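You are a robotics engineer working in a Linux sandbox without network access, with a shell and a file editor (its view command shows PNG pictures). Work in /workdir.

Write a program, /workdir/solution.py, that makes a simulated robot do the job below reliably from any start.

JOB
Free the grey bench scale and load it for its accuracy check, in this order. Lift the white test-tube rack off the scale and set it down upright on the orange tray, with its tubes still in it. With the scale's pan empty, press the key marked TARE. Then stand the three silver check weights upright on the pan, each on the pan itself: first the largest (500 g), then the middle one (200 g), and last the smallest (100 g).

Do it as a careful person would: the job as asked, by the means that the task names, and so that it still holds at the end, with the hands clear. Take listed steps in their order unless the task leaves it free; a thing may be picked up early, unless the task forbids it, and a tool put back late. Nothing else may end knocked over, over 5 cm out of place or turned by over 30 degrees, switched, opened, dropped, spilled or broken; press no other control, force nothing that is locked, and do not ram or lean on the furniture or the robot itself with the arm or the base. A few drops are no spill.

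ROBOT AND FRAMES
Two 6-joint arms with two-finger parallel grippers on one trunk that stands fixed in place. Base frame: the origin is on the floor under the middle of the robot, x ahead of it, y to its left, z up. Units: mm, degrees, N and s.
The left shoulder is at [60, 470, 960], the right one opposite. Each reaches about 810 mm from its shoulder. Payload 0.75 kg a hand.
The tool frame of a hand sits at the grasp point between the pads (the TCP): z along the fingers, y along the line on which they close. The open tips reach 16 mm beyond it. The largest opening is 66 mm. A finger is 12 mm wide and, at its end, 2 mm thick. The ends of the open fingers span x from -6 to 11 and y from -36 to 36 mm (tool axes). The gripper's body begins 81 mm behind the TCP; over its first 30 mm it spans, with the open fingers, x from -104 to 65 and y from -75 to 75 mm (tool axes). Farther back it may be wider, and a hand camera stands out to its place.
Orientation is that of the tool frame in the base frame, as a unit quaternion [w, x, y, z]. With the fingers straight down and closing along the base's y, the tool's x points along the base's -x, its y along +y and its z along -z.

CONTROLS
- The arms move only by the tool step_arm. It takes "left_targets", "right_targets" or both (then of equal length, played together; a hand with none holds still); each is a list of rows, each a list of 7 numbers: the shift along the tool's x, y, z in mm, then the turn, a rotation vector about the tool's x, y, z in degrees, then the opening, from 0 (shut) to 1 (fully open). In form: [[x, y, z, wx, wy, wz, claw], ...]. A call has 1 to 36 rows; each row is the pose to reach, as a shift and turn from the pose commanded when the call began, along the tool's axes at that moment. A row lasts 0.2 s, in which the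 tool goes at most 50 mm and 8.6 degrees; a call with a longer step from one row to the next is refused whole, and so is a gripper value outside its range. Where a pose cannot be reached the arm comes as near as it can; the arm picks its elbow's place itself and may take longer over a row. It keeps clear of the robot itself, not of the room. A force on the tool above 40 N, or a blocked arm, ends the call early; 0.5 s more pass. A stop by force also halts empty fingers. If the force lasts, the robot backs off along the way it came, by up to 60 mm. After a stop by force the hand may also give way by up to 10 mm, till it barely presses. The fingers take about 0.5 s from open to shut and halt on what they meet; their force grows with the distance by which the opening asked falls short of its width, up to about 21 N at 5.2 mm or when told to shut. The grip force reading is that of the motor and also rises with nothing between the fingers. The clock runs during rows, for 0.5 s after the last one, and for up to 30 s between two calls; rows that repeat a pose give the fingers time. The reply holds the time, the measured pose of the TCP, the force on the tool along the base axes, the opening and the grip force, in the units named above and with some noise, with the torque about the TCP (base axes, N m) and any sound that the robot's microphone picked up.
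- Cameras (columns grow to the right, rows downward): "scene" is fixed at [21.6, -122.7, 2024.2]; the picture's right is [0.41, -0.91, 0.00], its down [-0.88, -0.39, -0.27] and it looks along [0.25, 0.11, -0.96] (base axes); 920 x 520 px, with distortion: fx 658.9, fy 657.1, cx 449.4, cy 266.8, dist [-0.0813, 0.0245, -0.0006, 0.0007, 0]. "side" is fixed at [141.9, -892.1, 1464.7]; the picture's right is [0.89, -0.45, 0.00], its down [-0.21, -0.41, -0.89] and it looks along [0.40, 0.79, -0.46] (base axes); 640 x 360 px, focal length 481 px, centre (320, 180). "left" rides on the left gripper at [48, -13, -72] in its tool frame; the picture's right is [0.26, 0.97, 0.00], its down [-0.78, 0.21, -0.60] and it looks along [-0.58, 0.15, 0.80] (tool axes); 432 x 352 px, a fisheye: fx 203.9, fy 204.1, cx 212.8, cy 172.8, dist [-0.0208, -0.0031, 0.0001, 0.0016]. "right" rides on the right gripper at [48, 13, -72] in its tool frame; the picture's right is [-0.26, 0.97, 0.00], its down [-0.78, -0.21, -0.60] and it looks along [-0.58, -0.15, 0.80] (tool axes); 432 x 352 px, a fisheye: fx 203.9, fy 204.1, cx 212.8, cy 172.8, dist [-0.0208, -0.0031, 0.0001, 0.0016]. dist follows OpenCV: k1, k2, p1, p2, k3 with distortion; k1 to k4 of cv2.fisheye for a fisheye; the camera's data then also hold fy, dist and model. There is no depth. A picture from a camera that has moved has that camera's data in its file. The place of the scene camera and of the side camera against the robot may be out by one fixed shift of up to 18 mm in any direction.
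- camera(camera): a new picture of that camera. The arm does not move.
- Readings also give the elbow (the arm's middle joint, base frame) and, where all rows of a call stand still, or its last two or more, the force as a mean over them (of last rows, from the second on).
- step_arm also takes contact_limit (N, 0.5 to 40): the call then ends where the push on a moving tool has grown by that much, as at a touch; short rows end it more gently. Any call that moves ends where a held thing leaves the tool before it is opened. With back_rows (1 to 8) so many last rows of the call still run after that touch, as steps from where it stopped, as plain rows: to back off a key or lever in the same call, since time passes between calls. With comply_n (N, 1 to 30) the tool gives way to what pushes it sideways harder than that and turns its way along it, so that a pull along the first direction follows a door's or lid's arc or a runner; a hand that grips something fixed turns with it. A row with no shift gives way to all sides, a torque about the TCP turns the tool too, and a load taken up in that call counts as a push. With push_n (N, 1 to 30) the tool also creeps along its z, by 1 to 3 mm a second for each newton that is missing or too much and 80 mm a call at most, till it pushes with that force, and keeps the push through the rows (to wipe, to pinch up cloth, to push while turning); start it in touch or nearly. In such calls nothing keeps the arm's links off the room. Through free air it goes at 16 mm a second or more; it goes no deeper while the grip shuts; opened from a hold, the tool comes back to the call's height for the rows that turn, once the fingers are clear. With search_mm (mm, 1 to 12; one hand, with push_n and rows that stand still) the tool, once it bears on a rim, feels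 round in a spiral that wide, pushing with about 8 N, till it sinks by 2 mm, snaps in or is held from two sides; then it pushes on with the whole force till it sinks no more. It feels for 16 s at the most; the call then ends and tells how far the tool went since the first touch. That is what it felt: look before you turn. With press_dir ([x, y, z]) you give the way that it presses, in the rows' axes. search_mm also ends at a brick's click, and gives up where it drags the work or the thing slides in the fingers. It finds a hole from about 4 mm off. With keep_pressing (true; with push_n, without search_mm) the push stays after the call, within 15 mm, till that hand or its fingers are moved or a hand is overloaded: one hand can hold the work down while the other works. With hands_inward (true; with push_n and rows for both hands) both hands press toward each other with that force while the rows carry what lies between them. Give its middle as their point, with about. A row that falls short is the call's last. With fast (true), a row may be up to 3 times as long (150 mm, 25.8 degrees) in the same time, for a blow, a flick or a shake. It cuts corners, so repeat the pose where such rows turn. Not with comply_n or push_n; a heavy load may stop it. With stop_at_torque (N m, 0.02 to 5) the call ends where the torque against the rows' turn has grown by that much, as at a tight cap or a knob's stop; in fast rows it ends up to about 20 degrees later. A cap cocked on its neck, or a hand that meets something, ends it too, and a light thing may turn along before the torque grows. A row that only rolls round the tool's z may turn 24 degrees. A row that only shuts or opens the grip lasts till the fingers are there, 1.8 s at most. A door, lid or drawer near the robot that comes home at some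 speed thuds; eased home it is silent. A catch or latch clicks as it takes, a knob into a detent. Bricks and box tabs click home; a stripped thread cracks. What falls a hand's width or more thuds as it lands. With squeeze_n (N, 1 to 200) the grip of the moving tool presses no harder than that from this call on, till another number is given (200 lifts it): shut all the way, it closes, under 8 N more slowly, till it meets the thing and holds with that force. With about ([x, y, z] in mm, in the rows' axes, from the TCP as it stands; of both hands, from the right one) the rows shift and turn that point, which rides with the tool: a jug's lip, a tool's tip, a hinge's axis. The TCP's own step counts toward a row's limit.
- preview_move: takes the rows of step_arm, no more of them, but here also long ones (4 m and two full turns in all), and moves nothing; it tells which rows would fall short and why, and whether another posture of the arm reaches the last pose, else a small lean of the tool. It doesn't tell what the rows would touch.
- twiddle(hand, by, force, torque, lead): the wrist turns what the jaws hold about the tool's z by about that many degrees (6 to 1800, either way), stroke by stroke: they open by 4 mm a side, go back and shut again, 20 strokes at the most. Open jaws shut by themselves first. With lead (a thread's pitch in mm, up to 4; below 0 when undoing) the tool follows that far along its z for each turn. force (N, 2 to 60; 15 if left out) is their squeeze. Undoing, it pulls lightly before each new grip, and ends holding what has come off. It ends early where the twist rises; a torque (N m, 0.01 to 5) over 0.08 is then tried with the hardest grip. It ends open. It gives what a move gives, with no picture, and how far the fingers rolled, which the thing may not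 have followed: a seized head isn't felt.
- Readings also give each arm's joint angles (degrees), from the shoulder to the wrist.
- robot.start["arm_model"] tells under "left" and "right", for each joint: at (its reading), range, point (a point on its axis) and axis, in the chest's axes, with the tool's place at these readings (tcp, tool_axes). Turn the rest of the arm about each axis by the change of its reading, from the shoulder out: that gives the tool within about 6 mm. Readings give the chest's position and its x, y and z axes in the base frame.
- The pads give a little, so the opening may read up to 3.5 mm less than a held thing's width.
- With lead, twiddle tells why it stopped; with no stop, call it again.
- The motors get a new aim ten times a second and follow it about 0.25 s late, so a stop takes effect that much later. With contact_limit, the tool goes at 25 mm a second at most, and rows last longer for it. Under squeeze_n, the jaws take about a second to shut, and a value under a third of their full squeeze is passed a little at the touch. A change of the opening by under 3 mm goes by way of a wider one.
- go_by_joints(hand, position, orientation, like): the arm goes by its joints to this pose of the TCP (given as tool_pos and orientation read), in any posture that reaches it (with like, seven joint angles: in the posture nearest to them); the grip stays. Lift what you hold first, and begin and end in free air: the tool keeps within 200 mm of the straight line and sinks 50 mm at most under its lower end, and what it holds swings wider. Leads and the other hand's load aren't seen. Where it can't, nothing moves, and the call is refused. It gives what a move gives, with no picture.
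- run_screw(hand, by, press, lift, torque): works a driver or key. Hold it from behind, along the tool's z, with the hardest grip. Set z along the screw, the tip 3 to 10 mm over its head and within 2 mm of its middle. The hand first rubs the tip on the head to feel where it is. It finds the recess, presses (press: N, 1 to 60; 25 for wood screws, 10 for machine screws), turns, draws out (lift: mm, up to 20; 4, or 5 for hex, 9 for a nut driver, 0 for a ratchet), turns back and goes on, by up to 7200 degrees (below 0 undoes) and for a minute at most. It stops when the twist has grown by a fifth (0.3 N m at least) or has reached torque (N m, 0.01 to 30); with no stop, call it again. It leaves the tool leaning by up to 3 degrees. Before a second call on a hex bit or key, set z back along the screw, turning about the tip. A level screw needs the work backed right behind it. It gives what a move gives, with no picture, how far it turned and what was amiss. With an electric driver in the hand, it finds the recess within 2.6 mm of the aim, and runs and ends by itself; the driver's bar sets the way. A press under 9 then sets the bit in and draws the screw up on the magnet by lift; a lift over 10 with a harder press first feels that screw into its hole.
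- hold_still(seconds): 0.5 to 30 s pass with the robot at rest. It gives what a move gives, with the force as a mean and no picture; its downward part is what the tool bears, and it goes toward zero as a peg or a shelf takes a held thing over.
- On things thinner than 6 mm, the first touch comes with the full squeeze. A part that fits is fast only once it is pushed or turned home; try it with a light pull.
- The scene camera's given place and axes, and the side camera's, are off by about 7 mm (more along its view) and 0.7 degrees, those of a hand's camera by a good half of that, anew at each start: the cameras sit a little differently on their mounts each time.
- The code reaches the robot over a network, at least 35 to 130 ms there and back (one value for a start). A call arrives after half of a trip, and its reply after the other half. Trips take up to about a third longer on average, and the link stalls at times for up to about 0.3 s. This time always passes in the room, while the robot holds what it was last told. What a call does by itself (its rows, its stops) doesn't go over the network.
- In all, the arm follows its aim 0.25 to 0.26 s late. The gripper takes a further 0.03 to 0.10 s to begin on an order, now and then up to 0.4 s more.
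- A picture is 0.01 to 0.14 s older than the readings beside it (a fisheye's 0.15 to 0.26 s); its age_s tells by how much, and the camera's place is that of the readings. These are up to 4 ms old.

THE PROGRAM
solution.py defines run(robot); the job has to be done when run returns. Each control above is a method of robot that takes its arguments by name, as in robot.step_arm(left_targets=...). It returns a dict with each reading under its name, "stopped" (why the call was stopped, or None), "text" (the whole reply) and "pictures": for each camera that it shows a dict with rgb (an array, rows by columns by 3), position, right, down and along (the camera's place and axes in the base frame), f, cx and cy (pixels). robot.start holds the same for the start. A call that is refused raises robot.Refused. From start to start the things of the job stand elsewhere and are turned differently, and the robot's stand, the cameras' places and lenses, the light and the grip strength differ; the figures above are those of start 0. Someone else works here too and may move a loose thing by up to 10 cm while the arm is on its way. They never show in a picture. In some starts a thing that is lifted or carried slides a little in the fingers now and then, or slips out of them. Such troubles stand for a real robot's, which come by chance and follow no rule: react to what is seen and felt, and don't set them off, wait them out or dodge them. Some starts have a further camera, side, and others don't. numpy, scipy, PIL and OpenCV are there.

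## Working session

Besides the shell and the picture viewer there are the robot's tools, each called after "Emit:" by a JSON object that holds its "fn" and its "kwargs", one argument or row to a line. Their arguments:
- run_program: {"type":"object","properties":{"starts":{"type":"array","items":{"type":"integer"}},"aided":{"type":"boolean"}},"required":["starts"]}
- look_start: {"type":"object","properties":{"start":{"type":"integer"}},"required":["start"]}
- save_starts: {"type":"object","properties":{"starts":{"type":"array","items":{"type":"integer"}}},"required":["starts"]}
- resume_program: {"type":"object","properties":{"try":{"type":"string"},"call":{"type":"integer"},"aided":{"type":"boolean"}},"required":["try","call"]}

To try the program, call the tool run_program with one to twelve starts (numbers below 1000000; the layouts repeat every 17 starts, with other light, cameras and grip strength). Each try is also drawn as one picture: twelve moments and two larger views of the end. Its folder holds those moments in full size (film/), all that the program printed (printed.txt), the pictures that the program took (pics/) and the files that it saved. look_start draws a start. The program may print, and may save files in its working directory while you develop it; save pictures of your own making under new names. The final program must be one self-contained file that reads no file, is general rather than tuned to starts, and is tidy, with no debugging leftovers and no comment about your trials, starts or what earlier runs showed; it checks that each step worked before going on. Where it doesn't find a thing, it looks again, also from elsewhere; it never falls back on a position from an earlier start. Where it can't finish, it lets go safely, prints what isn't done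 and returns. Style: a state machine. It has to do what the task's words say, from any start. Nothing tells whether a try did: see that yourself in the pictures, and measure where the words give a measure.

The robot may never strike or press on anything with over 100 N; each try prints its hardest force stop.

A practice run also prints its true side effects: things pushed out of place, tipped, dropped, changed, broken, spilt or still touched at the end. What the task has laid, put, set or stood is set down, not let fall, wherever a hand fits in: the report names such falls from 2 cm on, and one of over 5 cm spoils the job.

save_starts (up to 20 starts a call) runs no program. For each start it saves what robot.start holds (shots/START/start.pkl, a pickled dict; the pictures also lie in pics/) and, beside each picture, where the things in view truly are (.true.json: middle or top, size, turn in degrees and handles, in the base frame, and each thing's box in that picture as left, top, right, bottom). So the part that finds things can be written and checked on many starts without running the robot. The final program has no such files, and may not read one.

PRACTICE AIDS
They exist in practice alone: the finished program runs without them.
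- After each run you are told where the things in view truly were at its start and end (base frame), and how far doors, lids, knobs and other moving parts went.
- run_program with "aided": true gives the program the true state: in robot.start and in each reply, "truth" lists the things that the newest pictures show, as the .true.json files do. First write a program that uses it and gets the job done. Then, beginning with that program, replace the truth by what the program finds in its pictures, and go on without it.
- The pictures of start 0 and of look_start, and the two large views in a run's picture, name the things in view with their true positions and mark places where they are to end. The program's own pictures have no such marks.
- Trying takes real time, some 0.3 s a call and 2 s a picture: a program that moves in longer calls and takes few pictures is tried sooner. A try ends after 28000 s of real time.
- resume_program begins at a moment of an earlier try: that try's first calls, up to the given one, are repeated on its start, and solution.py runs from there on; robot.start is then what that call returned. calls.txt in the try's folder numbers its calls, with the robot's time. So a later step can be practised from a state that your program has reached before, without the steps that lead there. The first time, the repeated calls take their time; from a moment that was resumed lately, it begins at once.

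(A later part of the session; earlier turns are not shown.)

```bash
cd /workdir; cat dev/parts/m_plan.py dev/parts/n_room.py
```

```text
# ---------------------------------------------------------------- planning
# In a stance the fingers lean from straight down toward a heading; their closing line is level, but for a cant.

DOWN = pose(np.diag([-1.0, 1.0, -1.0]))
HAND_BLOCKS = [((-22, -75, -111), (22, 75, -81)), ((-104, -24, -135), (-22, 24, -81)),
               ((30, -28, -95), (65, 28, -62)), ((-35, -40, -225), (35, 40, -111))]
FINGER_BLOCK = (-25, -58, -81), (25, 58, 15)
EASY_STRETCH = {"large": 515, "middle": 560, "small": 570}  # beyond it, a loaded arm's friction reads as a collision


def stance(position, heading, lean, cant=0):
    """Tool poses for arrays of positions, headings and leans."""
    rotation = about(2, heading) @ about(0, cant) @ about(1, -np.asarray(lean, float)) @ DOWN[:3, :3]
    tool = np.tile(np.eye(4), np.broadcast_shapes(rotation.shape[:-2], np.shape(position)[:-1]) + (1, 1))
    tool[..., :3, :3], tool[..., :3, 3] = rotation, position
    return tool


def block_points(low, high, spacing=28):
    """Points all over a block."""
    return lattice(*[np.linspace(a, b, int((b - a) / spacing) + 2) for a, b in zip(low, high)]).reshape(-1, 3)


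def block_planes(frame, low, high):
    """The faces of a block, as rows that give a point's distance outside each."""
    return np.c_[np.r_[np.eye(3), -np.eye(3)], np.r_[np.negative(high), low]] @ inverse(frame)


def hand_points(opening):
    finger = np.concatenate([finger_section(behind, opening) for behind in (0, 18, 36, 54, 72)])
    return np.concatenate([finger, finger * [1, -1, 1]] + [block_points(*block) for block in HAND_BLOCKS])


def strain(hand, tools, load=None):
    """How awkward tool poses are for an arm with a named load: over 1000 at its limits, and infinite beyond them."""
    q = hand.solve(tools)
    _, elbow, wrist = forward(hand.shoulder, q)
    span = np.linalg.norm(wrist - hand.shoulder, axis=-1)
    corners = np.array([[-104, 0, -135, 1], [65, 0, -95, 1], [0, 75, -111, 1], [0, -75, -111, 1], [0, 0, 15, 1]])
    corners = np.einsum("...ij,pj->...pi", tools[..., :3, :], corners)
    forearm, offset = unit(elbow - wrist)[..., None, :], corners - wrist[..., None, :]
    off_arm = np.linalg.norm(offset - forearm * np.maximum((offset * forearm).sum(-1, keepdims=True), 0), axis=-1)
    off_base = np.linalg.norm((corners - hand.shoulder)[..., :2], axis=-1)
    leeway = np.minimum(q - JOINT_RANGE[:, 0], JOINT_RANGE[:, 1] - q).min(-1)
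    easy = (leeway > 4) & (span < 599) & (q[..., 4] > 15) & (off_arm.min(-1) > 55) & (off_base.min(-1) > 115)
    cost = (np.maximum(span - 525, 0) / 30) ** 2 + (np.maximum(230 - span, 0) / 30) ** 2
    stretch = np.maximum(span, np.linalg.norm(tools[..., :3, 3] - hand.shoulder, axis=-1) - 125)
    cost += (np.maximum(stretch - EASY_STRETCH.get(load, np.inf), 0) / 8) ** 2
    cost += (q[..., 3] / 70) ** 2 + (q[..., 5] / 130) ** 2 + 1000 * ~easy
    return np.where(leeway > -2, cost, np.inf)


def crowding(hand, tools, points, solids, margin):
    """How near the arm and points that ride with the tool come to solids: a cost and the least distance."""
    _, elbow, wrist = forward(hand.shoulder, np.nan_to_num(hand.solve(tools)))
    links = np.concatenate([np.linspace(wrist, elbow, 11, axis=-2), np.linspace(elbow, hand.shoulder, 8, axis=-2)[..., 1:4, :]], -2)
    aside = 22 * unit(np.cross(wrist - hand.shoulder, [0, 0, 1]))[..., None, :]
    world = np.concatenate([points @ np.swapaxes(tools[..., :3, :3], -1, -2) + tools[..., None, :3, 3],
                            links + aside - [0, 0, 32], links - aside - [0, 0, 32]], -2)
    cost, least = np.zeros(tools.shape[:-2]), np.full(tools.shape[:-2], np.inf)
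    for planes in solids:
        distance = (world @ planes[:, :3].T + planes[:, 3]).max(-1)
        cost = cost + 10 * (np.maximum(1 - distance / margin, 0) ** 4).sum(-1)
        least = np.minimum(least, distance.min(-1))
    return cost, least


def rate(hand, ways, points, solids, margin=25, load=None):
    """The cost of each of several ways, given as rows of tool poses."""
    cost = strain(hand, ways, load).max(-1)
    able = cost < 1000
    if able.any():
        near, least = crowding(hand, ways[able], points, solids, margin)
        cost[able] += near.max(-1) + 1000 * (least.min(-1) < 2)
    return cost


def polar(hand, tool):
    """A tool pose as distance and bearing from the shoulder, height, heading off that bearing, lean and cant."""
    x, y, z = tool[:3, 3] - hand.shoulder * [1, 1, 0]
    bearing, heading, cant = np.degrees([np.arctan2(y, x), np.arctan2(-tool[0, 1], tool[1, 1]), np.arcsin(tool[2, 1])])
    fingers = about(0, -cant) @ about(2, -heading) @ tool[:3, 2]
    lean = np.degrees(np.arctan2(fingers[0], -fingers[2]))
    return np.array([np.hypot(x, y), bearing, z, wrap(heading - bearing), lean, cant])


def from_polar(hand, values):
    radius, bearing, z, heading, lean, cant = np.moveaxis(values, -1, 0)
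    position = np.stack([radius * np.cos(np.radians(bearing)), radius * np.sin(np.radians(bearing)), z], -1)
    return stance(position + hand.shoulder * [1, 1, 0], heading + bearing, lean, cant)


def detours(hand, goal):
    """Ways to a goal: up and back by more or less, across, and down again. A load may rise late, or sink early."""
    first, last = polar(hand, hand.tool), polar(hand, goal)
    if hand.load:
        spans = [(0, 1)] + ([(0.25, 1), (0.4, 1), (0.55, 1)] if first[2] < last[2] else [(0, 0.85), (0, 0.7)])
        choices = spans, (0, 20, 50, 100), [-90], (-80, -40, 0, 50, 130), (0, 50, 130)
    else:
        least_leans = [-90] if min(first[4], last[4]) > 0 else [-90, 5]
        choices = [(0, 1)], (-40, 0, 20, 45, 90, 150), least_leans, (0, 50, 130), (0, 50, 130)
    ways = []
    for span, rise, lean, *pulls in itertools.product(*choices):
        stops = first + np.outer([0, *np.repeat(span, 2), 1], last - first)
        stops[:, 2] = np.repeat([first[2], last[2]], 3)
        stops[2:4, 2] = np.maximum(stops[2:4, 2], max(first[2], last[2]) + rise)
        stops[2:4, 4] = np.maximum(stops[2:4, 4], lean)
        stops[1:5, 0] -= np.repeat(pulls, 2) * [span[0] > 0, 1, 1, span[1] < 1]
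        counts = [6 * (span[0] > 0), 5, 20 - 6 * (span != (0, 1)), 5, 6 * (span[1] < 1)]
        ways.append(np.concatenate([np.linspace(a, b, n + 1)[1:] for a, b, n in zip(stops, stops[1:], counts)]))
    return from_polar(hand, np.array(ways))


def route(hand, goal, solids, hazard):
    """Tool poses along the best free way to a goal. A load is kept away from where a function rates the hazard high."""
    points, margin, ways = hand.points(), 28 if hand.load else 50, detours(hand, goal)
    places = ways[..., :3, 3]
    steps = np.linalg.norm(np.diff(places, axis=1, prepend=np.tile(hand.tool[:3, 3], (len(ways), 1, 1))), axis=-1)
    cost = steps.sum(1) / 150 + (0.5 if hand.load else 0.1) * strain(hand, ways, hand.load and hand.load.name).mean(1)
    if hand.load:
        cost += (steps * hazard(carried(ways @ hand.load.held, np.multiply(hand.load.block[0], [0, 0, 1])))).sum(1) / 100
    at_ends = crowding(hand, np.array([hand.tool, goal]), points, solids, margin)[1].min()
    best, choice = np.inf, None
    for group in np.array_split(np.argsort(cost), len(ways) // 10):
        if cost[group[0]] < best:
            near, least = crowding(hand, ways[group], points, solids, margin)
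            total = cost[group] + near.mean(1) + np.maximum(min(16, at_ends) - least.min(1), 0)
            total[least.min(1) < min(2, at_ends - 2)] = np.inf
            if total.min() < best:
                best, choice = total.min(), group[total.argmin()]
    if choice is None:
        raise Trouble(f"no free way for the {hand.name} hand")
    return ways[choice]


# ---------------------------------------------------------------- what is known of the bench

BENCH = 850.0
BENCH_DEPTH = 392.0
WHOLE_BENCH = (400, 1150)  # half the length and width of the area in which things are sought
PAN_TOP = 961.0
PAN_HALF = np.array([105.0, 140.0])
TRAY_HALF = np.array([103.2, 154.2])
TRAY_RIM = 869.0
TRAY_FLOOR = 853.0
KEY = shift(-181, -69, -57) @ turn(0, -35, 0)  # the face of the TARE key in the frame of the pan
SCALE_BLOCK = (-200, -147, BENCH - PAN_TOP), (122, 147, -14)
RACK_BLOCK = (-64, -123, -RACK_HEIGHT), (64, 123, 0)
TUBES_BLOCK = RACK_BLOCK[0], (64, 123, 55)  # the rack with its tubes
WEIGHTS = {"large": (37.0, 69.0), "middle": (27.0, 51.0), "small": (21.0, 40.0)}  # diameter and height


def weight_block(size):
    diameter, height = WEIGHTS[size]
    return (-diameter / 2, -diameter / 2, 0), (diameter / 2, diameter / 2, height)


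def lying(size, yaw):
    """The pose of a weight on its side, with its knob toward a yaw and the middle of its body over the origin."""
    diameter, height = WEIGHTS[size]
    return level(0, 0, diameter / 2, yaw) @ turn(0, 90, 0) @ shift(0, 0, -0.4 * height)


def stands(weight):
    return tilt_of(weight) < 45


def at_rest(weight):
    """A weight's pose with its axis set plumb or level."""
    if stands(weight):
        return shift(*weight[:3, 3])
    return level(*weight[:3, 3], yaw_of(weight @ turn(0, -90, 0))) @ turn(0, 90, 0)


def turned_about(size, weight, yaws):
    """Poses of a lying weight as it is turned about its middle."""
    middle = apply(weight, [0, 0, 0.4 * WEIGHTS[size][1]])
    return np.array([level(*middle, yaw) @ shift(*-middle) @ weight for yaw in yaws])


class Room:
    """The poses of the things as last seen; None or missing where they are not known."""

    def __init__(self):
        self.pan = self.tray = self.rack = None
        self.weights = {}
        self.front = None  # x of the bench's front edge

    def solids(self, without=()):
        """Everything that a hand has to keep off, as convex solids."""
        origin = (0, 0, 0)
        if self.front is None:
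            return [block_planes(shift(0, 0, 1090), origin, origin)[2:3], block_planes(shift(520, 0, 0), origin, origin)[3:4]]
        back = shift(self.front + BENCH_DEPTH, 0, BENCH)
        slope = block_planes(self.pan @ KEY, origin, origin)[2]
        named = {"bench": block_planes(back, origin, origin)[2:3],
                 "frame": block_planes(back, origin, origin)[3:4],
                 "switch box": block_planes(back, (-30, -2000, 250), (50, 2000, 342)),
                 "scale": np.vstack([block_planes(self.pan, *SCALE_BLOCK), slope]),
                 "pan": block_planes(self.pan, (*-PAN_HALF, -30), (*PAN_HALF, 0))}
        if self.tray is not None:
            named["tray"] = block_planes(self.tray, (*-TRAY_HALF, -50), (*TRAY_HALF, 0))
        if self.rack is not None:
            named["rack"] = block_planes(self.rack, *TUBES_BLOCK)
        named.update({size: block_planes(place, *weight_block(size)) for size, place in self.weights.items()})
        return [planes for name, planes in named.items() if name not in without]

    def hazard(self, points):
        """How bad it would be to lose a load at points: by its fall, and by what is near."""
        beside = (np.abs(apply(inverse(self.pan), points)[..., :2]) - PAN_HALF).max(-1)
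        factor = 1 + np.maximum(self.front + 120 - points[..., 0], 0) / 50 + 1.5 * (np.abs(beside - 25) < 45)
        if self.rack_on_tray():
            factor += 3 * (np.abs(apply(inverse(self.tray), points)[..., :2]) < TRAY_HALF + 10).all(-1)
        else:
            for weight in self.weights.values():
                factor += 3 * np.clip(3 - np.linalg.norm((points - weight[:3, 3])[..., :2], axis=-1) / 60, 0, 1)
        return factor * (np.abs(points[..., 2] - np.interp(beside, [-25, 0], [PAN_TOP, BENCH])) + 20) / 100

    def bench_points(self, step, margin=8):
        """Points all over the bench on both sides of the scale, a margin off its edges, the scale and the tray."""
        points = lattice(self.front + np.arange(margin, BENCH_DEPTH - margin, step),
                         self.pan[1, 3] + np.arange(-620, 620, step), [BENCH]).reshape(-1, 3)
        for frame, (low, high) in ((self.pan, SCALE_BLOCK), (self.tray, (-TRAY_HALF, TRAY_HALF))):
            local = apply(inverse(frame), points)[:, :2]
            points = points[((local + margin < low[:2]) | (local - margin > high[:2])).any(1)]
        return points

    def pan_points(self, step):
        return apply(self.pan, lattice(*[np.arange(-half, half, step) for half in PAN_HALF], [0]).reshape(-1, 3))

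    def beds(self):
        """The two poses in which the rack stands in the middle of the tray."""
        return [self.tray @ level(0, 0, TRAY_FLOOR + RACK_HEIGHT - TRAY_RIM, yaw) for yaw in (0, 180)]

    def rack_on_tray(self):
        if self.rack is None or self.tray is None:
            return False
        corners = apply(inverse(self.beds()[0]) @ self.rack, lattice([-1, 1], [-1, 1], [0]) * [*RACK_HALF, 0])
        return bool((np.abs(corners) < [*TRAY_HALF - 10, 12]).all())

    def bears_rack(self):
        """Whether the rack stands firmly on the pan, or lower down."""
        x, y, z = apply(inverse(self.pan), self.rack[:3, 3])
        on_pan = abs(z - RACK_HEIGHT) < 8 and (np.abs([x, y]) < PAN_HALF - 20).all()
        return tilt_of(self.rack) < 4 and on_pan or self.rack[2, 3] < TRAY_RIM + RACK_HEIGHT

    def on_pan(self, size):
        """Whether a weight stands upright on the pan."""
        if size not in self.weights or not stands(self.weights[size]):
            return False
        foot = (inverse(self.pan) @ self.weights[size])[:3, 3]
        return bool((np.abs(foot) < [*PAN_HALF - WEIGHTS[size][0] / 2, 10]).all())
```

```bash
cd /workdir; cat dev/parts/p_moves.py
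```

```text
# ---------------------------------------------------------------- choosing grips

PINCH_OPENING = 54.0
PINCH_DEPTH = 13.0
PASSING_HEIGHT = PAN_TOP + RACK_HEIGHT + 22  # of the rack's deck
STANDOFF = 75.0
PLAY = 20.0  # how much wider than a weight the fingers open
DETOUR_COST = 6.0  # of setting a weight down on its way


def pinch(end, facing, lean):
    """The tool in the rack's frame, its tips level with the deck: one outside an end plate, one over the third cell."""
    column = -RACK_PITCH[0] / 2 * np.cos(np.radians(facing))
    return stance([column, end * 99.5, 0], facing, lean) @ shift(*-TIP)


def rate_pinch(hand, grip, room, rack, rise):
    """The cost of a grip on the rack, of coming to it and of raising it."""
    tool = rack @ pinch(*grip)
    way = np.array([tool, shift(0, 0, rise) @ tool, tool @ shift(0, 0, -60)])
    return rate(hand, way[None], hand_points(PINCH_OPENING), room.solids(("rack", "switch box")))[0]


def plan_rack(hands, room, holding=None):
    """The legs of the rack's way to the tray, each a hand, its grip and the pose in which it gives the rack up.

    A grip is an end, a facing and a lean; holding is the hand and grip that have the rack already."""
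    picks, drops = {}, {}
    for who in itertools.product(hands, itertools.product((-1, 1), (0, 180), (0, 7, 14, 21))):
        leaning = (who[1][2] / 11) ** 3
        if holding:
            picks[who] = 0 if who == holding else np.inf
        else:
            picks[who] = leaning + rate_pinch(*who, room, room.rack, 15)
        drops[who] = min(((leaning + rate_pinch(*who, room, bed, 60), bed) for bed in room.beds()), key=lambda drop: drop[0])
    plans = [(picks[who] + drops[who][0], [(*who, drops[who][1])]) for who in picks]
    meetings = [level(*spot) for spot in itertools.product(range(340, 461, 30), range(-80, 41, 30), [PASSING_HEIGHT], (0, 180))]
    for meeting in meetings + [room.rack] * bool(holding):
        extra = 2 * room.hazard(meeting[:3, 3] - [0, 0, RACK_HEIGHT]) + (4 if meeting is room.rack else 10)
        there = {who: rate_pinch(*who, room, meeting, 0) for who in picks if min(picks[who], drops[who][0]) < 1000}
        if meeting is room.rack:
            there[holding] = 0
        for giver, taker in itertools.product(there, there):
            if giver[0] is not taker[0] and giver[1][0] != taker[1][0]:
                cost = extra + picks[giver] + there[giver] + there[taker] + drops[taker][0]
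                plans.append((cost, [(*giver, meeting), (*taker, drops[taker][1])]))
    cost, legs = min(plans, key=lambda plan: plan[0])
    if cost > 1000:
        raise Trouble("the rack or the tray is out of reach")
    return legs


def weight_grips(size, headings, leans):
    """Tools in the frame of a weight, with their tips a little past the middle of its body."""
    return stance([0, 0, 0.2 * WEIGHTS[size][1] + 13], headings, leans) @ shift(-TIP[0], 0, 6 - TIP[2])


def side_grips(size, leans):
    """Grips on a lying weight at leans from its axis, each with the camera on either side."""
    rolls = np.array([0, -14, 14])
    return [weight_grips(size, rolls + heading, sign * lean) for lean in leans for heading, sign in ((0, 1), (180, -1))]


def standing_off(tools):
    """Poses a way back along the fingers, and above the weights."""
    back = tools @ shift(0, 0, -STANDOFF)
    back[..., 2, 3] = np.maximum(back[..., 2, 3], BENCH + 110)
    return back


def approach(tools):
    """Rows of poses on the way between grips and their standoffs."""
    return np.stack([tools, shift(0, 0, 15) @ tools, tools @ shift(0, 0, -35), standing_off(tools)], -3)


def rate_grips(hand, room, size, tools, without=(), margin=25):
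    """The costs of grips on a weight; the finger ends may come down to what it rests on."""
    points = np.r_[hand_points(WEIGHTS[size][0] + PLAY), block_points((-8, -8, 0), (16, 8, 10))]
    return rate(hand, approach(shift(0, 0, 2.5) @ tools), points, room.solids((size, *without)), margin, size)


def pan_places(room, size, reserved):
    """Poses in which a weight may stand on the pan, and their costs: off its middle, or near reserved points."""
    diameter, height = WEIGHTS[size]
    spots = lattice([-60, -20, 20], np.linspace(-90, 90, 5), [0], np.arange(0, 360, 22.5)).reshape(-1, 4)
    places = room.pan @ np.array([level(*spot) for spot in spots])
    low = reserved[reserved[:, 2] < PAN_TOP + height + 20]
    apart = np.linalg.norm(places[:, None, :2, 3] - low[:, :2], axis=-1).min(1, initial=500) - diameter / 2
    return places, (spots[:, :2] ** 2).sum(1) / 110 ** 2 + 200 * np.maximum(1 - apart / 40, 0) ** 4


def handier_places(hands, room, size, on_pan):
    """Other poses for a weight, well inside the bench or the pan, and the costs of getting it from there to its places."""
    weight, grip, spots = room.weights[size], weight_grips(size, 0, 48), room.bench_points(60, 45)
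    if not stands(weight):
        spots = np.r_[spots, apply(room.pan, lattice([-45, 0, 45], [-70, 0, 70], [0]).reshape(-1, 3))]
    away = np.linalg.norm((spots - weight[:3, 3]) * [1, 1, 2], axis=1)
    attitudes = np.array([turn(0, 0, yaw) if stands(weight) else lying(size, yaw) for yaw in range(0, 360, 20)])
    places = moved(attitudes, spots[away < 400, None])
    costs = np.min([rate_grips(hand, room, size, places @ grip) + plan_spot(hand, room, size, grip, on_pan)[0]
                    for hand in hands], 0)
    if stands(weight):
        costs[:] = costs.min(1, keepdims=True)
    costs = (costs + away[away < 400, None] / 30).ravel()
    best = np.argsort(costs)[:180]
    return places.reshape(-1, 4, 4)[best], costs[best]


def plan_spot(hand, room, size, grip, places, leeway=0):
    """The best of some places for a weight that is held in a grip, judged a leeway higher: its cost and the tool pose."""
    tools = places[0] @ grip
    cost = places[1] + rate_grips(hand, room, size, shift(0, 0, leeway) @ tools, ("pan",), 35)
    return cost.min(), tools[cost.argmin()]


def plan_transfer(hands, room, size, grips, places):
    """The cost and the best way of taking a weight to one of some places: a hand, its tool poses at both ends, the places.

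    The grips come in sets, and the easiest of each set is tried."""
    options = []
    for hand, alike in itertools.product(hands, grips):
        cost = rate_grips(hand, room, size, room.weights[size] @ alike)
        grip = alike[cost.argmin()]
        lean = polar(hand, room.weights[size] @ grip)[4]
        options.append((cost.min() + ((lean - 12) / 25) ** 2, hand, grip))
    best, plan = 1000, None
    for cost, hand, grip in sorted(options, key=lambda option: option[0]):
        if cost < best:
            more, spot = plan_spot(hand, room, size, grip, places)
            if cost + more < best:
                best, plan = cost + more, (hand, room.weights[size] @ grip, spot, places)
    return best, plan


def plan_weight(hands, room, size, reserved, direct=False):
    """The transfer that stands a weight on the pan or, if that is too hard, gives it a handier pose; or None."""
    places = pan_places(room, size, reserved)
    if stands(room.weights[size]):
        grips = others = [weight_grips(size, np.arange(0, 360, 7.5), lean) for lean in (-24, -12, 0, 12, 24, 36, 44, 52)]
    else:
        grips, others = side_grips(size, (44, 48, 52)), side_grips(size, range(42, 139, 16))
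    cost, plan = plan_transfer(hands, room, size, grips, places)
    if direct or cost < 2 * DETOUR_COST:
        return plan
    other_cost, other_plan = plan_transfer(hands, room, size, others, handier_places(hands, room, size, places))
    return other_plan if plan is None or other_cost + DETOUR_COST < cost else plan


def reserve(hands, room, sizes):
    """Points over the pan that the hands will need when they bring these later weights."""
    reserved = np.zeros((0, 3))
    for size in reversed(sizes):
        plan = size in room.weights and plan_weight(hands, room, size, reserved, direct=True)
        if plan:
            reserved = np.r_[reserved, carried(approach(plan[2]), hand_points(WEIGHTS[size][0] + PLAY)).reshape(-1, 3)]
    return reserved


def plan_key(hands, room):
    """The hand that best presses the TARE key, and its tool in the key's frame as it touches."""
    headings, leans = lattice(np.arange(-60, 61, 15), [0, 12, 24, 35]).reshape(-1, 2).T
    tools = room.pan @ stance(KEY[:3, 3], headings, leans) @ shift(*-TIP)
    ways = np.stack([tools, standing_off(tools)], 1)
    slant = np.degrees(np.arccos(np.clip(-tools[:, :3, 2] @ (room.pan @ KEY)[:3, 2], -1, 1)))
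    costs = np.array([rate(hand, ways, hand_points(0)[40:], room.solids()) + (slant / 20) ** 2 for hand in hands])
    if costs.min() > 1000:
        raise Trouble("the TARE key is out of reach")
    which, index = np.unravel_index(costs.argmin(), costs.shape)
    return hands[which], inverse(room.pan @ KEY) @ tools[index]


def plan_look(hands, room, place, distance, preferred=0):
    """The hand that best sees a place from about a distance, past its fingers, and its tool pose for that."""
    headings, leans = lattice(np.arange(-90, 91, 15), [-40, -25, -10, 5]).reshape(-1, 2).T
    options = []
    for hand, stretch in itertools.product(hands, (1, 1.3, 1.7, 2.1)):
        eye = hand.mount[:3, 3]
        sight = np.linspace(eye, eye + stretch * distance * unit([0, 0, -40] - eye), 10)
        tools = stance(place, headings, leans) @ shift(*-sight[-1])
        points = np.r_[hand_points(FULL_OPENING), sight[:1 if room.front is None else 6]]
        cost = rate(hand, tools[:, None], points, room.solids(), 70)
        cost += 5 * (stretch - 1) + ((headings - preferred) / 50) ** 2 + ((leans + 30) / 20) ** 2
        options.append((cost.min(), hand, tools[cost.argmin()]))
    cost, hand, tool = min(options, key=lambda option: option[0])
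    if cost > 1000:
        raise Trouble("there is no place to look from")
    return hand, tool


def vantage(hand, tool):
    """An easy stance near a tool pose: a little nearer the shoulder and leaning away from it, as far as need be."""
    values = polar(hand, tool)
    step = [-10, 0, 0, 0, 2 if abs(values[3]) < 90 else -2, 0]
    tools = from_polar(hand, values + np.outer(np.arange(10), step))
    return tools[np.argmin(strain(hand, tools) + np.arange(10) * 0.5)]
```

```bash
cd /workdir; sed -n 1,300p dev/parts/r_job.py
```

```text
# ---------------------------------------------------------------- the job

DOWNWARD = np.array([0.0, 0.0, -1.0])
PINCHED_WIDTH = 42.5
EMPTY_WIDTH = 5.0
EXACT = [3, 3, 1.5, 0.6, 0.6, 0.8]  # spreads of poses that the hands learn from
ONLY_LEVEL = [500, 500, 1.5, 0.6, 0.6, 100]
MAX_TROUBLES = 12  # in any one step of the job
MAX_STATES = 300


class Job:
    """The state machine. Each state is a method that gives the next one, or raises Trouble."""

    def __init__(self, robot):
        self.link = Link(robot)
        self.hands = [Hand(self.link, name) for name in ("left", "right")]
        self.room = Room()
        self.scene_error = None  # how far the scene camera's stated height is out
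        self.backdrop = None  # the scene camera's view before the last load was taken up
        self.fallen = {}  # for each thing that has left a hand unbidden, the pose in which it was last held
        self.misses = []  # weights that a hand did not find where they had seemed to be
        self.pinch = None  # the grip on the rack while it is held
        self.goal = self.places = None  # where the load is to go, and where else it might
        self.placed = set()  # the things that a hand has set down, and has not taken up since
        self.tared = False
        self.troubles = 0

    def run(self):
        state = self.survey
        for _ in range(MAX_STATES):
            try:
                state = state()
            except (Trouble, ValueError) as trouble:
                print(f"{state.__name__}: {trouble}")
                self.troubles += 1
                state = self.recover
            if state == self.finish or self.troubles >= MAX_TROUBLES:
                break
        self.finish()

    def left_to_do(self):
        """The steps that are not done, in their order."""
        steps = {"rack": "rack" in self.placed and self.room.rack_on_tray(), "tare": self.tared}
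        steps |= {size: size in self.placed and self.room.on_pan(size) for size in WEIGHTS}
        return [step for step, done in steps.items() if not done]

    def note_fallen(self, name, place):
        self.fallen[name] = place
        self.placed.discard(name)
        self.room.weights.pop(name, None)
        if name == "rack":
            self.room.rack = None

    def note_placed(self, name):
        self.placed.add(name)
        self.fallen.pop(name, None)
        self.troubles = max(self.troubles - MAX_TROUBLES // 2, 0)

    # -- moving about

    @property
    def holder(self):
        return next((hand for hand in self.hands if hand.load), None)

    def other(self, hand):
        return self.hands[hand is self.hands[0]]

    def go(self, hand, goal, speed=200, without=()):
        """Moves a hand to a stance, round the things and the other hand."""
        solids = self.room.solids((*without, hand.load and hand.load.name))
        solids += [block_planes(self.other(hand).tool, *block) for block in (*HAND_BLOCKS, FINGER_BLOCK)]
        (hand.carry if hand.load else hand.follow)(route(hand, goal, solids, self.room.hazard), speed)

    def park(self, hand):
        """Takes an empty hand out to its own side."""
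        rest = from_polar(hand, np.array([280, 85 * np.sign(hand.base[1]), 1170, 0, 15, 0]))
        if not hand.load and gap(hand.tool, rest)[0] > 60:
            self.go(hand, rest)
            hand.grip(FULL_OPENING)

    def travel(self, hand, goal, speed=200, without=()):
        self.park(self.other(hand))
        self.go(hand, goal, speed, without)

    def look_at(self, hands, place, distance, heading=0, zoom=1):
        """Brings one of some hands to see a place; gives the hand and its view."""
        hand, tool = plan_look(hands, self.room, place, distance, heading)
        hand.grip(FULL_OPENING)
        self.travel(hand, tool)
        return hand, hand.look(zoom)

    def let_go(self, hand, distance):
        """Opens the fingers and draws them back."""
        hand.load = None
        hand.grip(hand.opening)
        hand.move(hand.tool @ shift(0, 0, -distance), 50)

    def back_off(self, hand):
        """Frees a hand whose fingers are set for work, by drawing it back along them."""
        if hand.claw < 1:
            with contextlib.suppress(Trouble):
                self.let_go(hand, 60)

    def empty_hands(self):
        """Sets down what is held, in its refuge if that can be reached, and takes the hands away."""
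        for hand in self.hands:
            if hand.load:
                with contextlib.suppress(Trouble, ValueError):
                    self.go(hand, shift(0, 0, 20) @ hand.load.refuge @ inverse(hand.load.held), 80)
                for _ in range(2):  # a joint that sticks may pass for the first touch
                    with contextlib.suppress(Trouble):
                        hand.feel(DOWNWARD, 240)
            self.back_off(hand)
            with contextlib.suppress(Trouble, ValueError):
                self.park(hand)

    # -- looking over the bench

    def scene_view(self):
        """The scene camera's view, less what a hand with a load hides of it."""
        view = View(self.link.picture("scene"), zoom=2)
        if self.scene_error is None:
            tray = locate_tray(view, [20, 20, 20, 0.01, 0.01, 5])
            self.scene_error = None if tray is None else tray[2, 3] - TRAY_RIM
        view.pose = shift(0, 0, -(self.scene_error or 0)) @ view.pose
        if self.holder:
            self.holder.hide_in(view)
        return view

    def views(self, names):
        """Pictures of the bench: from the scene camera, then from the hands, first of where the named things were."""
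        for hand in self.hands:
            self.park(hand)
        yield self.scene_view()
        yield self.scene_view()
        last_seen = {"rack": self.room.rack} | self.room.weights | self.fallen
        places = [last_seen[name][:3, 3] for name in sorted(names) if last_seen.get(name) is not None]
        x, y = (480, 0) if self.room.pan is None else self.room.pan[:2, 3]
        sweep = [(x + ahead, y + aside, BENCH + 30) for aside in (-290, 290, -480, 520) for ahead in (-90, 100)]
        for place in [*places, (x, y, PAN_TOP), *sweep]:
            try:
                view = self.look_at(self.hands, place, 260, zoom=2)[1]
            except Trouble:
                continue
            yield view

    def see_scale(self, view):
        """Notes the scale and the bench's edge, which stay where they are; tells whether they are known."""
        room = self.room
        if room.pan is None:
            pan = locate_scale(view, shift(450, 0, PAN_TOP + KEY[2, 3]), WHOLE_BENCH, LEVEL)
            room.pan = None if pan is None else level(*pan[:2, 3], PAN_TOP, yaw_of(pan))
        if room.pan is not None and room.front is None:
            room.front = locate_front(view, room.pan)
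        return room.front is not None

    def see_tray(self, view):
        """Notes the tray. One that the rack hides counts as seen while the rack stands within it."""
        room, hand = self.room, self.holder
        rack = hand.tool @ hand.load.held if hand else room.rack
        view.hide(block_points(*SCALE_BLOCK), room.pan, 0)
        if rack is not None:
            view.hide(block_points(*TUBES_BLOCK), rack, 6 if hand else 0)
        tray = locate_tray(view, LEVEL)
        if tray is not None:
            room.tray = levelled(tray)
        return tray is not None or not hand and room.rack_on_tray()

    def see_rack(self, view):
        """Notes the rack, on the pan or lower down. A pose known from near by is kept if this view agrees with it."""
        room = self.room
        if room.rack is not None:
            rack = sight_rack(view, [levelled(room.rack)], (150, 150))
            if rack is not None and np.less(gap(rack, levelled(room.rack)), (28, 6)).all():
                return True
        decks = PAN_TOP + RACK_HEIGHT, TRAY_FLOOR + RACK_HEIGHT
        rack = sight_rack(view, [shift(*room.pan[:2, 3], z) for z in decks], (300, 750))
        if view.fisheye and "rack" in self.fallen:
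            guess = level(*self.fallen["rack"][:2, 3], np.mean(decks), yaw_of(self.fallen["rack"]))
            rack = search_rack(view, guess, guess[:3, 3])
        if rack is not None:
            room.rack = rack
        return rack is not None

    def see_weights(self, view, sizes):
        """Notes those of some weights that a view shows, and gives their names."""
        room, found = self.room, set()

        def seek(frames, misses):
            for size, place in sight_weights(view, frames, misses).items():
                room.weights[size] = place
                view.hide(block_points(*weight_block(size)), place, 0)
                found.add(size)

        near = lattice(np.arange(-14, 15, 2), np.arange(-14, 15, 2), [0]).reshape(-1, 3)
        seek({size: moved(room.weights[size], near) for size in sizes if size in self.placed}, [])
        view.hide(block_points(*TUBES_BLOCK), room.rack, 0)
        for size in room.weights.keys() - sizes:
            view.hide(block_points(*weight_block(size)), room.weights[size], 0)
        seek({size: self.fallen_poses(view, size) for size in sizes if size in self.fallen}, self.misses)
        view.hide(block_points(*SCALE_BLOCK), room.pan, 0)
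        standing = moved(np.eye(4), room.bench_points(2.5))
        seek({size: standing for size in sizes if size not in self.placed | found}, self.misses)
        return found

    def fallen_poses(self, view, size):
        """The poses that a fallen weight may have, on the bench or the pan: near its fall, where the scene has changed."""
        feet = np.r_[self.room.bench_points(3), self.room.pan_points(3)]
        feet = feet[np.linalg.norm((feet - self.fallen[size][:3, 3])[:, :2], axis=1) < 350]
        if self.backdrop and not view.fisheye:
            change = cv2.blur(np.abs(cv2.GaussianBlur(view.grey - self.backdrop.grey, (0, 0), 1.5)), (11, 11))
            feet = feet[view.sample(change, view.pixels(feet + [0, 0, WEIGHTS[size][0] / 2])) > 8]
        attitudes = np.array([np.eye(4)] + [lying(size, yaw) for yaw in range(0, 360, 15)])
        return moved(attitudes[:, None], feet).reshape(-1, 4, 4)

    # -- the states

    def survey(self):
        """Finds the scale, the rack and the tray."""
        missing = {"scale", "rack", "tray"}
        for view in self.views(missing):
            for name, see in (("scale", self.see_scale), ("rack", self.see_rack), ("tray", self.see_tray)):
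                if name in missing and (name == "scale" or "scale" not in missing) and see(view):
                    missing.remove(name)
            if not missing:
                return self.find_weights
        raise Trouble("not found: " + ", ".join(sorted(missing)))

    def find_weights(self):
        """Looks for all the weights, till those on the pan and the one whose turn it is are found."""
        unseen = list(WEIGHTS)
        missing = WEIGHTS.keys() & {*self.placed, *self.left_to_do()[:1]}
        for view in self.views(missing):
            for size in self.see_weights(view, unseen):
                unseen.remove(size)
                missing.discard(size)
            if not missing:
                if not self.fallen and not view.fisheye:
                    self.backdrop = view
                return self.choose
        for size in self.room.weights.keys() & unseen:
            self.note_fallen(size, self.room.weights[size])
        self.misses.clear()
        raise Trouble("weights not found: " + ", ".join(sorted(missing)))

    def choose(self):
        steps = self.left_to_do()
        if not steps:
            return self.finish
        if steps[0] in WEIGHTS:
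            return self.take_weight if steps[0] in self.room.weights else self.find_weights
        return self.take_rack if steps[0] == "rack" else self.press_tare

    def sight_scale(self, hand, view):
        """The pose of the TARE key in a hand's view, from which the hand also learns its errors."""
        key = self.room.pan @ KEY
        pan = locate_scale(view, key, (100, 100), [10, 10, 10, 4, 4, 4])
        if pan is None:
            raise Trouble(f"the {hand.name} hand does not see the scale's keys")
        return hand.learn("key" if "scale" in hand.sightings else "scale", pan @ KEY, key, [2, 2, 1.5, 0.6, 1, 0.5])

    def calibrate(self, hand):
        """Has a hand look at the scale's panel, and so learn where it truly is."""
        middle = apply(self.room.pan @ KEY, [25, 72, 0])
        self.sight_scale(*self.look_at([hand], middle, 210, (0, 40, -40)[self.troubles % 3]))

    def sight_tray(self, hand):
        """Has a hand look at the tray, to learn its errors at that end of the bench, provided that the tray stays put."""
        known = self.room.tray
        _, view = self.look_at([hand], known[:3, 3], 280, (0, 40, -40)[self.troubles % 3])
        tray = track_tray(view, known, (0, -22, 22), [10, 10, 10, 4, 4, 4])
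        self.park(hand)
        if tray is None or not self.see_tray(self.scene_view()) or gap(self.room.tray, known)[0] > 5:
            raise Trouble("the tray is no longer where it was")
        hand.learn("tray", tray, known, EXACT)

    def view_rack(self, hand):
        """A hand's view, less what the other hand hides of it."""
        view, other = hand.look(), self.other(hand)
        if other.load:
            other.hide_in(view)
        return view

    def pinch_rack(self, hand, grip, refuge):
        """Guides a hand by its pictures down onto one end of the rack and shuts it, unless the rack proves to be elsewhere."""
        room, tool, known = self.room, pinch(*grip), self.room.rack
        hand.grip(PINCH_OPENING)
        self.travel(hand, vantage(hand, shift(0, 0, 30) @ known @ tool @ shift(20, 0, -60)))
        for height, lean, rise in ((62, 6, 18), (25, 3, 9)):
            view = self.view_rack(hand)
            rack = locate_rack(view, [room.rack], lean, rise)
            if rack is None:
                rack = search_rack(view, room.rack, hand.tool[:3, 3])
            if rack is None:
                raise Trouble("the rack is no longer where it was")
            if np.greater(gap(rack, room.rack), (35, 9)).any():
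                room.rack = rack
```

```bash
cd /workdir; sed -n 300,560p dev/parts/r_job.py
```

```text
                room.rack = rack
                self.troubles += 1
                return False
            if "rack" not in self.fallen:
                rack = hand.learn(f"rack {height}", rack, known, EXACT if gap(rack, known)[0] < 10 else ONLY_LEVEL)
            room.rack = rack
            hand.settle(rack @ tool @ shift(0, 0, -height), 1.5, 40)
        for height in (6, -4, -PINCH_DEPTH):
            rack = track_rack(self.view_rack(hand), room.rack, hand.tool)
            if rack is None or gap(rack, room.rack)[0] > 12:
                raise Trouble("the rack was lost from sight")
            room.rack = rack
            (hand.settle if height > -PINCH_DEPTH else hand.move)(rack @ tool @ shift(0, 0, -height), speed=35)
        hand.grip(0, 4)
        if abs(hand.width - PINCHED_WIDTH) > 4:
            raise Trouble(f"the fingers shut to {hand.width:.0f} mm, which is not the rack's end")
        self.placed.discard("rack")
        hand.load, self.pinch = Load("rack", RACK_BLOCK, inverse(hand.tool) @ room.rack, refuge), grip
        return True

    def check_rack(self, hand):
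        """Sees how the rack lies in the hand now, or hangs on a tube that the fingers have caught; gives the view."""
        if hand.width < EMPTY_WIDTH:
            raise Trouble("the rack is no longer in the hand")
        view, guess = hand.look(), hand.tool @ hand.load.held
        rack = track_rack(view, guess, hand.tool) if hand.width > PINCHED_WIDTH - 8 else None
        if rack is None:
            rack = search_rack(view, shift(0, 0, -20) @ guess, hand.tool[:3, 3])
        if rack is None:
            rack = sight_rack(self.scene_view(), [shift(*guess[:2, 3], PAN_TOP + RACK_HEIGHT)], (200, 200))
        if rack is None:
            raise Trouble("the rack is not seen in the hand")
        hand.load.held, self.room.rack = inverse(hand.tool) @ rack, rack
        return view

    def lift_rack(self, hand, height):
        """Levels the rack with its deck at a height, and does so again once it has sagged in the fingers."""
        lifted = level(*self.room.rack[:2, 3], height, yaw_of(self.room.rack))
        hand.settle(lifted @ inverse(hand.load.held), 2.5, 40)
        self.check_rack(hand)
        hand.settle(lifted @ inverse(hand.load.held), 2.5, 40)

    def take_rack(self):
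        legs = plan_rack(self.hands, self.room)
        hand, grip, _ = legs[0]
        if "tray" not in legs[-1][0].sightings:
            self.sight_tray(legs[-1][0])
            return self.take_rack
        if "scale" not in hand.sightings:
            self.calibrate(hand)
            return self.take_rack
        if not self.pinch_rack(hand, grip, levelled(self.room.rack)):
            return self.take_rack
        self.lift_rack(hand, apply(self.room.rack, block_points(*RACK_BLOCK))[:, 2].max() + 20)
        return self.carry_rack

    def carry_rack(self):
        """Takes the rack to the tray, or to where the other hand can take it over."""
        hand = self.holder
        self.check_rack(hand)
        if hand.width < PINCHED_WIDTH - 8 and self.room.bears_rack():
            self.let_go(hand, 60)
            raise Trouble("the fingers held only a tube")
        legs = plan_rack(self.hands, self.room, (hand, self.pinch))
        self.goal, target = legs[-1], legs[0][2]
        if len(legs) == 1:
            self.travel(hand, shift(0, 0, 45) @ target @ inverse(hand.load.held), 100)
            return self.set_rack
        if gap(target, self.room.rack)[0] < 10:
            return self.pass_rack
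        self.travel(hand, target @ inverse(hand.load.held), 100)
        return self.carry_rack

    def pass_rack(self):
        giver = self.holder
        if not self.pinch_rack(*self.goal):
            return self.carry_rack
        self.let_go(giver, 38)
        giver.move(vantage(giver, shift(0, 0, 45) @ giver.tool))
        self.park(giver)
        self.lift_rack(self.holder, PASSING_HEIGHT)
        return self.carry_rack

    def set_rack(self):
        """Centres the rack over the tray by the hand's pictures, and lowers it till the tray bears it."""
        hand, room = self.holder, self.room
        known, bed = room.tray, inverse(room.tray) @ self.goal[2]
        seen = self.see_tray(self.scene_view())
        if gap(room.tray, known)[0] > 10 or abs(wrap(yaw_of(room.tray) - yaw_of(known), 180)) > 4:
            self.troubles += 1
            return self.carry_rack
        room.tray = known
        for height in (40, 18, 7):
            view = self.check_rack(hand)
            view.hide(block_points(*RACK_BLOCK), room.rack)
            tray = track_tray(view, room.tray, [0], [6, 6, 2, 0.5, 0.5, 0.7], 1 if seen else 2)
            if tray is not None:
                room.tray = level(*tray[:2, 3], TRAY_RIM, yaw_of(tray))
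            elif height > 20 and not seen:
                return self.find_tray
            hand.settle(shift(0, 0, height) @ room.tray @ bed @ inverse(hand.load.held), 1.5, 40)
        if not hand.feel(DOWNWARD, 24):
            raise Trouble("the tray was not felt under the rack")
        room.rack = hand.tool @ hand.load.held
        self.note_placed("rack")
        self.let_go(hand, 38)
        hand.move(vantage(hand, shift(0, 0, 50) @ hand.tool))
        room.rack = locate_rack(hand.look(), [room.rack], 4.5, 12)
        return self.survey

    def find_tray(self):
        """Holds the rack aside, for the scene camera to see where the tray is now."""
        hand = self.holder
        aside = polar(hand, hand.tool)
        aside[1:3] = aside[1] - 55 * np.sign(hand.base[1]), PASSING_HEIGHT + 10
        self.travel(hand, from_polar(hand, aside), 100)
        self.see_tray(self.scene_view())
        self.troubles += 1
        return self.carry_rack

    def press_tare(self):
        """Presses the key with shut fingers, till it clicks and a little farther."""
        if any(place[2, 3] > PAN_TOP - 20 for place in self.room.weights.values()):
            raise Trouble("the pan is not empty")
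        hand, touch = plan_key(self.hands, self.room)
        if not hand.sightings:
            self.calibrate(hand)
        self.travel(hand, standing_off(self.room.pan @ KEY @ touch))
        key = self.sight_scale(hand, hand.look())
        hand.grip(0)
        hand.settle(key @ shift(0, 0, 25) @ touch, 2)
        self.link.sounds = ""
        hand.settle(key @ shift(0, 0, 7) @ touch)
        for _ in range(8):
            self.tared = "click" in self.link.sounds
            hand.move(shift(*(-1.5 if self.tared else -3) * key[:3, 2]) @ hand.tool, 20)
            if self.tared:
                break
        hand.move(standing_off(key @ touch))
        if not self.tared:
            raise Trouble("the TARE key did not click")
        return self.survey

    def reserved(self, size):
        sizes = list(WEIGHTS)
        return reserve(self.hands, self.room, sizes[sizes.index(size) + 1:])

    def take_weight(self):
        """Guides a hand by its pictures round the body of the next weight, and lifts it a little."""
        room, size = self.room, self.left_to_do()[0]
        diameter, known = WEIGHTS[size][0], room.weights[size]
        plan = plan_weight(self.hands, room, size, self.reserved(size))
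        if plan is None:
            self.misses.append((size, known))
            raise Trouble(f"the {size} weight is out of reach")
        hand, tool, _, self.places = plan
        if not hand.sightings:
            self.calibrate(hand)
            return self.take_weight
        grip = inverse(known) @ tool
        hand.grip(diameter + PLAY)
        self.travel(hand, standing_off(tool))
        for reach, back in ((27, 35), (9, 0)):
            weight = locate_weight(hand.look(), size, room.weights[size], reach, 0.27)
            if weight is None:
                self.misses.append((size, known))
                raise Trouble(f"the {size} weight is not where it was seen")
            if np.linalg.norm((weight - room.weights[size])[:2, 3]) > 14:
                room.weights[size] = at_rest(moved(weight, [0, 0, known[2, 3] - weight[2, 3]]))
                hand.move(standing_off(tool))
                self.troubles += 1
                return self.take_weight
            room.weights[size] = at_rest(hand.learn(size, weight, known, [3, 3, 2.5, 3, 3, 500]) if back else weight)
            hand.settle(room.weights[size] @ grip @ shift(0, 0, -back), 1 + back / 35)
        hand.grip(0, 4)
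        if not -4 < hand.width - diameter < 2:
            self.misses.append((size, known))
            raise Trouble(f"the fingers shut to {hand.width:.0f} mm, which is not the {size} weight")
        held = inverse(hand.tool) @ room.weights[size]
        held[1, 3] = 0
        self.placed.discard(size)
        hand.load = Load(size, weight_block(size), held, room.weights[size])
        hand.settle(shift(0, 0, 18) @ hand.tool, 5, 40)
        return self.carry_weight

    def check_weight(self, hand):
        """Tells by the fingers' width whether the weight has slid down to its knob since the last check, and notes it."""
        load = hand.load
        diameter, height = WEIGHTS[load.name]
        if hand.width < EMPTY_WIDTH:
            raise Trouble(f"the {load.name} weight is no longer in the hand")
        pads = (hand.tool @ shift(TIP[0], 0, TIP[2] - 4))[:3, 3]
        slid = hand.width < diameter - 4.5 and apply(inverse(hand.tool @ load.held), pads)[2] < 0.8 * height
        if slid:
            load.held = inverse(hand.tool) @ shift(*pads - [0, 0, 0.9 * height])
            if not stands(self.places[0][0]):
                self.places = pan_places(self.room, load.name, self.reserved(load.name))
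        return slid

    def carry_weight(self):
        hand = self.holder
        size = hand.load.name
        self.check_weight(hand)
        cost, self.goal = plan_spot(hand, self.room, size, inverse(hand.load.held), self.places, 5)
        if cost > 1000:
            raise Trouble(f"there is no room to set the {size} weight down")
        self.travel(hand, shift(0, 0, 32) @ self.goal, 100)
        return self.carry_weight if self.check_weight(hand) else self.set_weight

    def set_weight(self):
        """Lowers the weight till the pan bears it."""
        hand, room = self.holder, self.room
        size = hand.load.name
        hand.settle(shift(0, 0, 20) @ self.goal, 2)
        if self.check_weight(hand):
            return self.carry_weight
        hand.move(shift(0, 0, 10) @ self.goal, 30)
        if not hand.feel(DOWNWARD, 27):
            raise Trouble(f"nothing was felt under the {size} weight")
        room.weights[size] = at_rest(self.goal @ hand.load.held)
        if room.on_pan(size):
            self.note_placed(size)
        self.let_go(hand, 35)
        hand.move(standing_off(self.goal))
        return self.survey

    def recover(self):
        """After a trouble: frees the empty hands, and goes on with what is still held."""
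        for hand in self.hands:
            if hand.load and hand.width < EMPTY_WIDTH:
                self.note_fallen(hand.load.name, hand.tool @ hand.load.held)
                hand.load = None
            if not hand.load:
                self.back_off(hand)
        if self.holder is None:
            return self.survey
        load = self.holder.load
        load.troubles += 1
        if load.troubles > 3:
            return self.start_over
        self.park(self.other(self.holder))
        return self.carry_rack if load.name == "rack" else self.carry_weight

    def start_over(self):
        """Puts down what is held, to take it anew."""
        self.empty_hands()
        return self.survey

    def finish(self):
        """Leaves the hands empty and out of the way, and tells how the job stands."""
        self.empty_hands()
        words = {"rack": "standing the rack on the tray", "tare": "pressing TARE",
                 **{size: f"standing the {size} weight on the pan" for size in WEIGHTS}}
        steps = self.left_to_do()
        print("Not done: " + ", ".join(words[step] for step in steps) if steps else "The scale is tared and loaded.")


def run(robot):
    Job(robot).run()
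```

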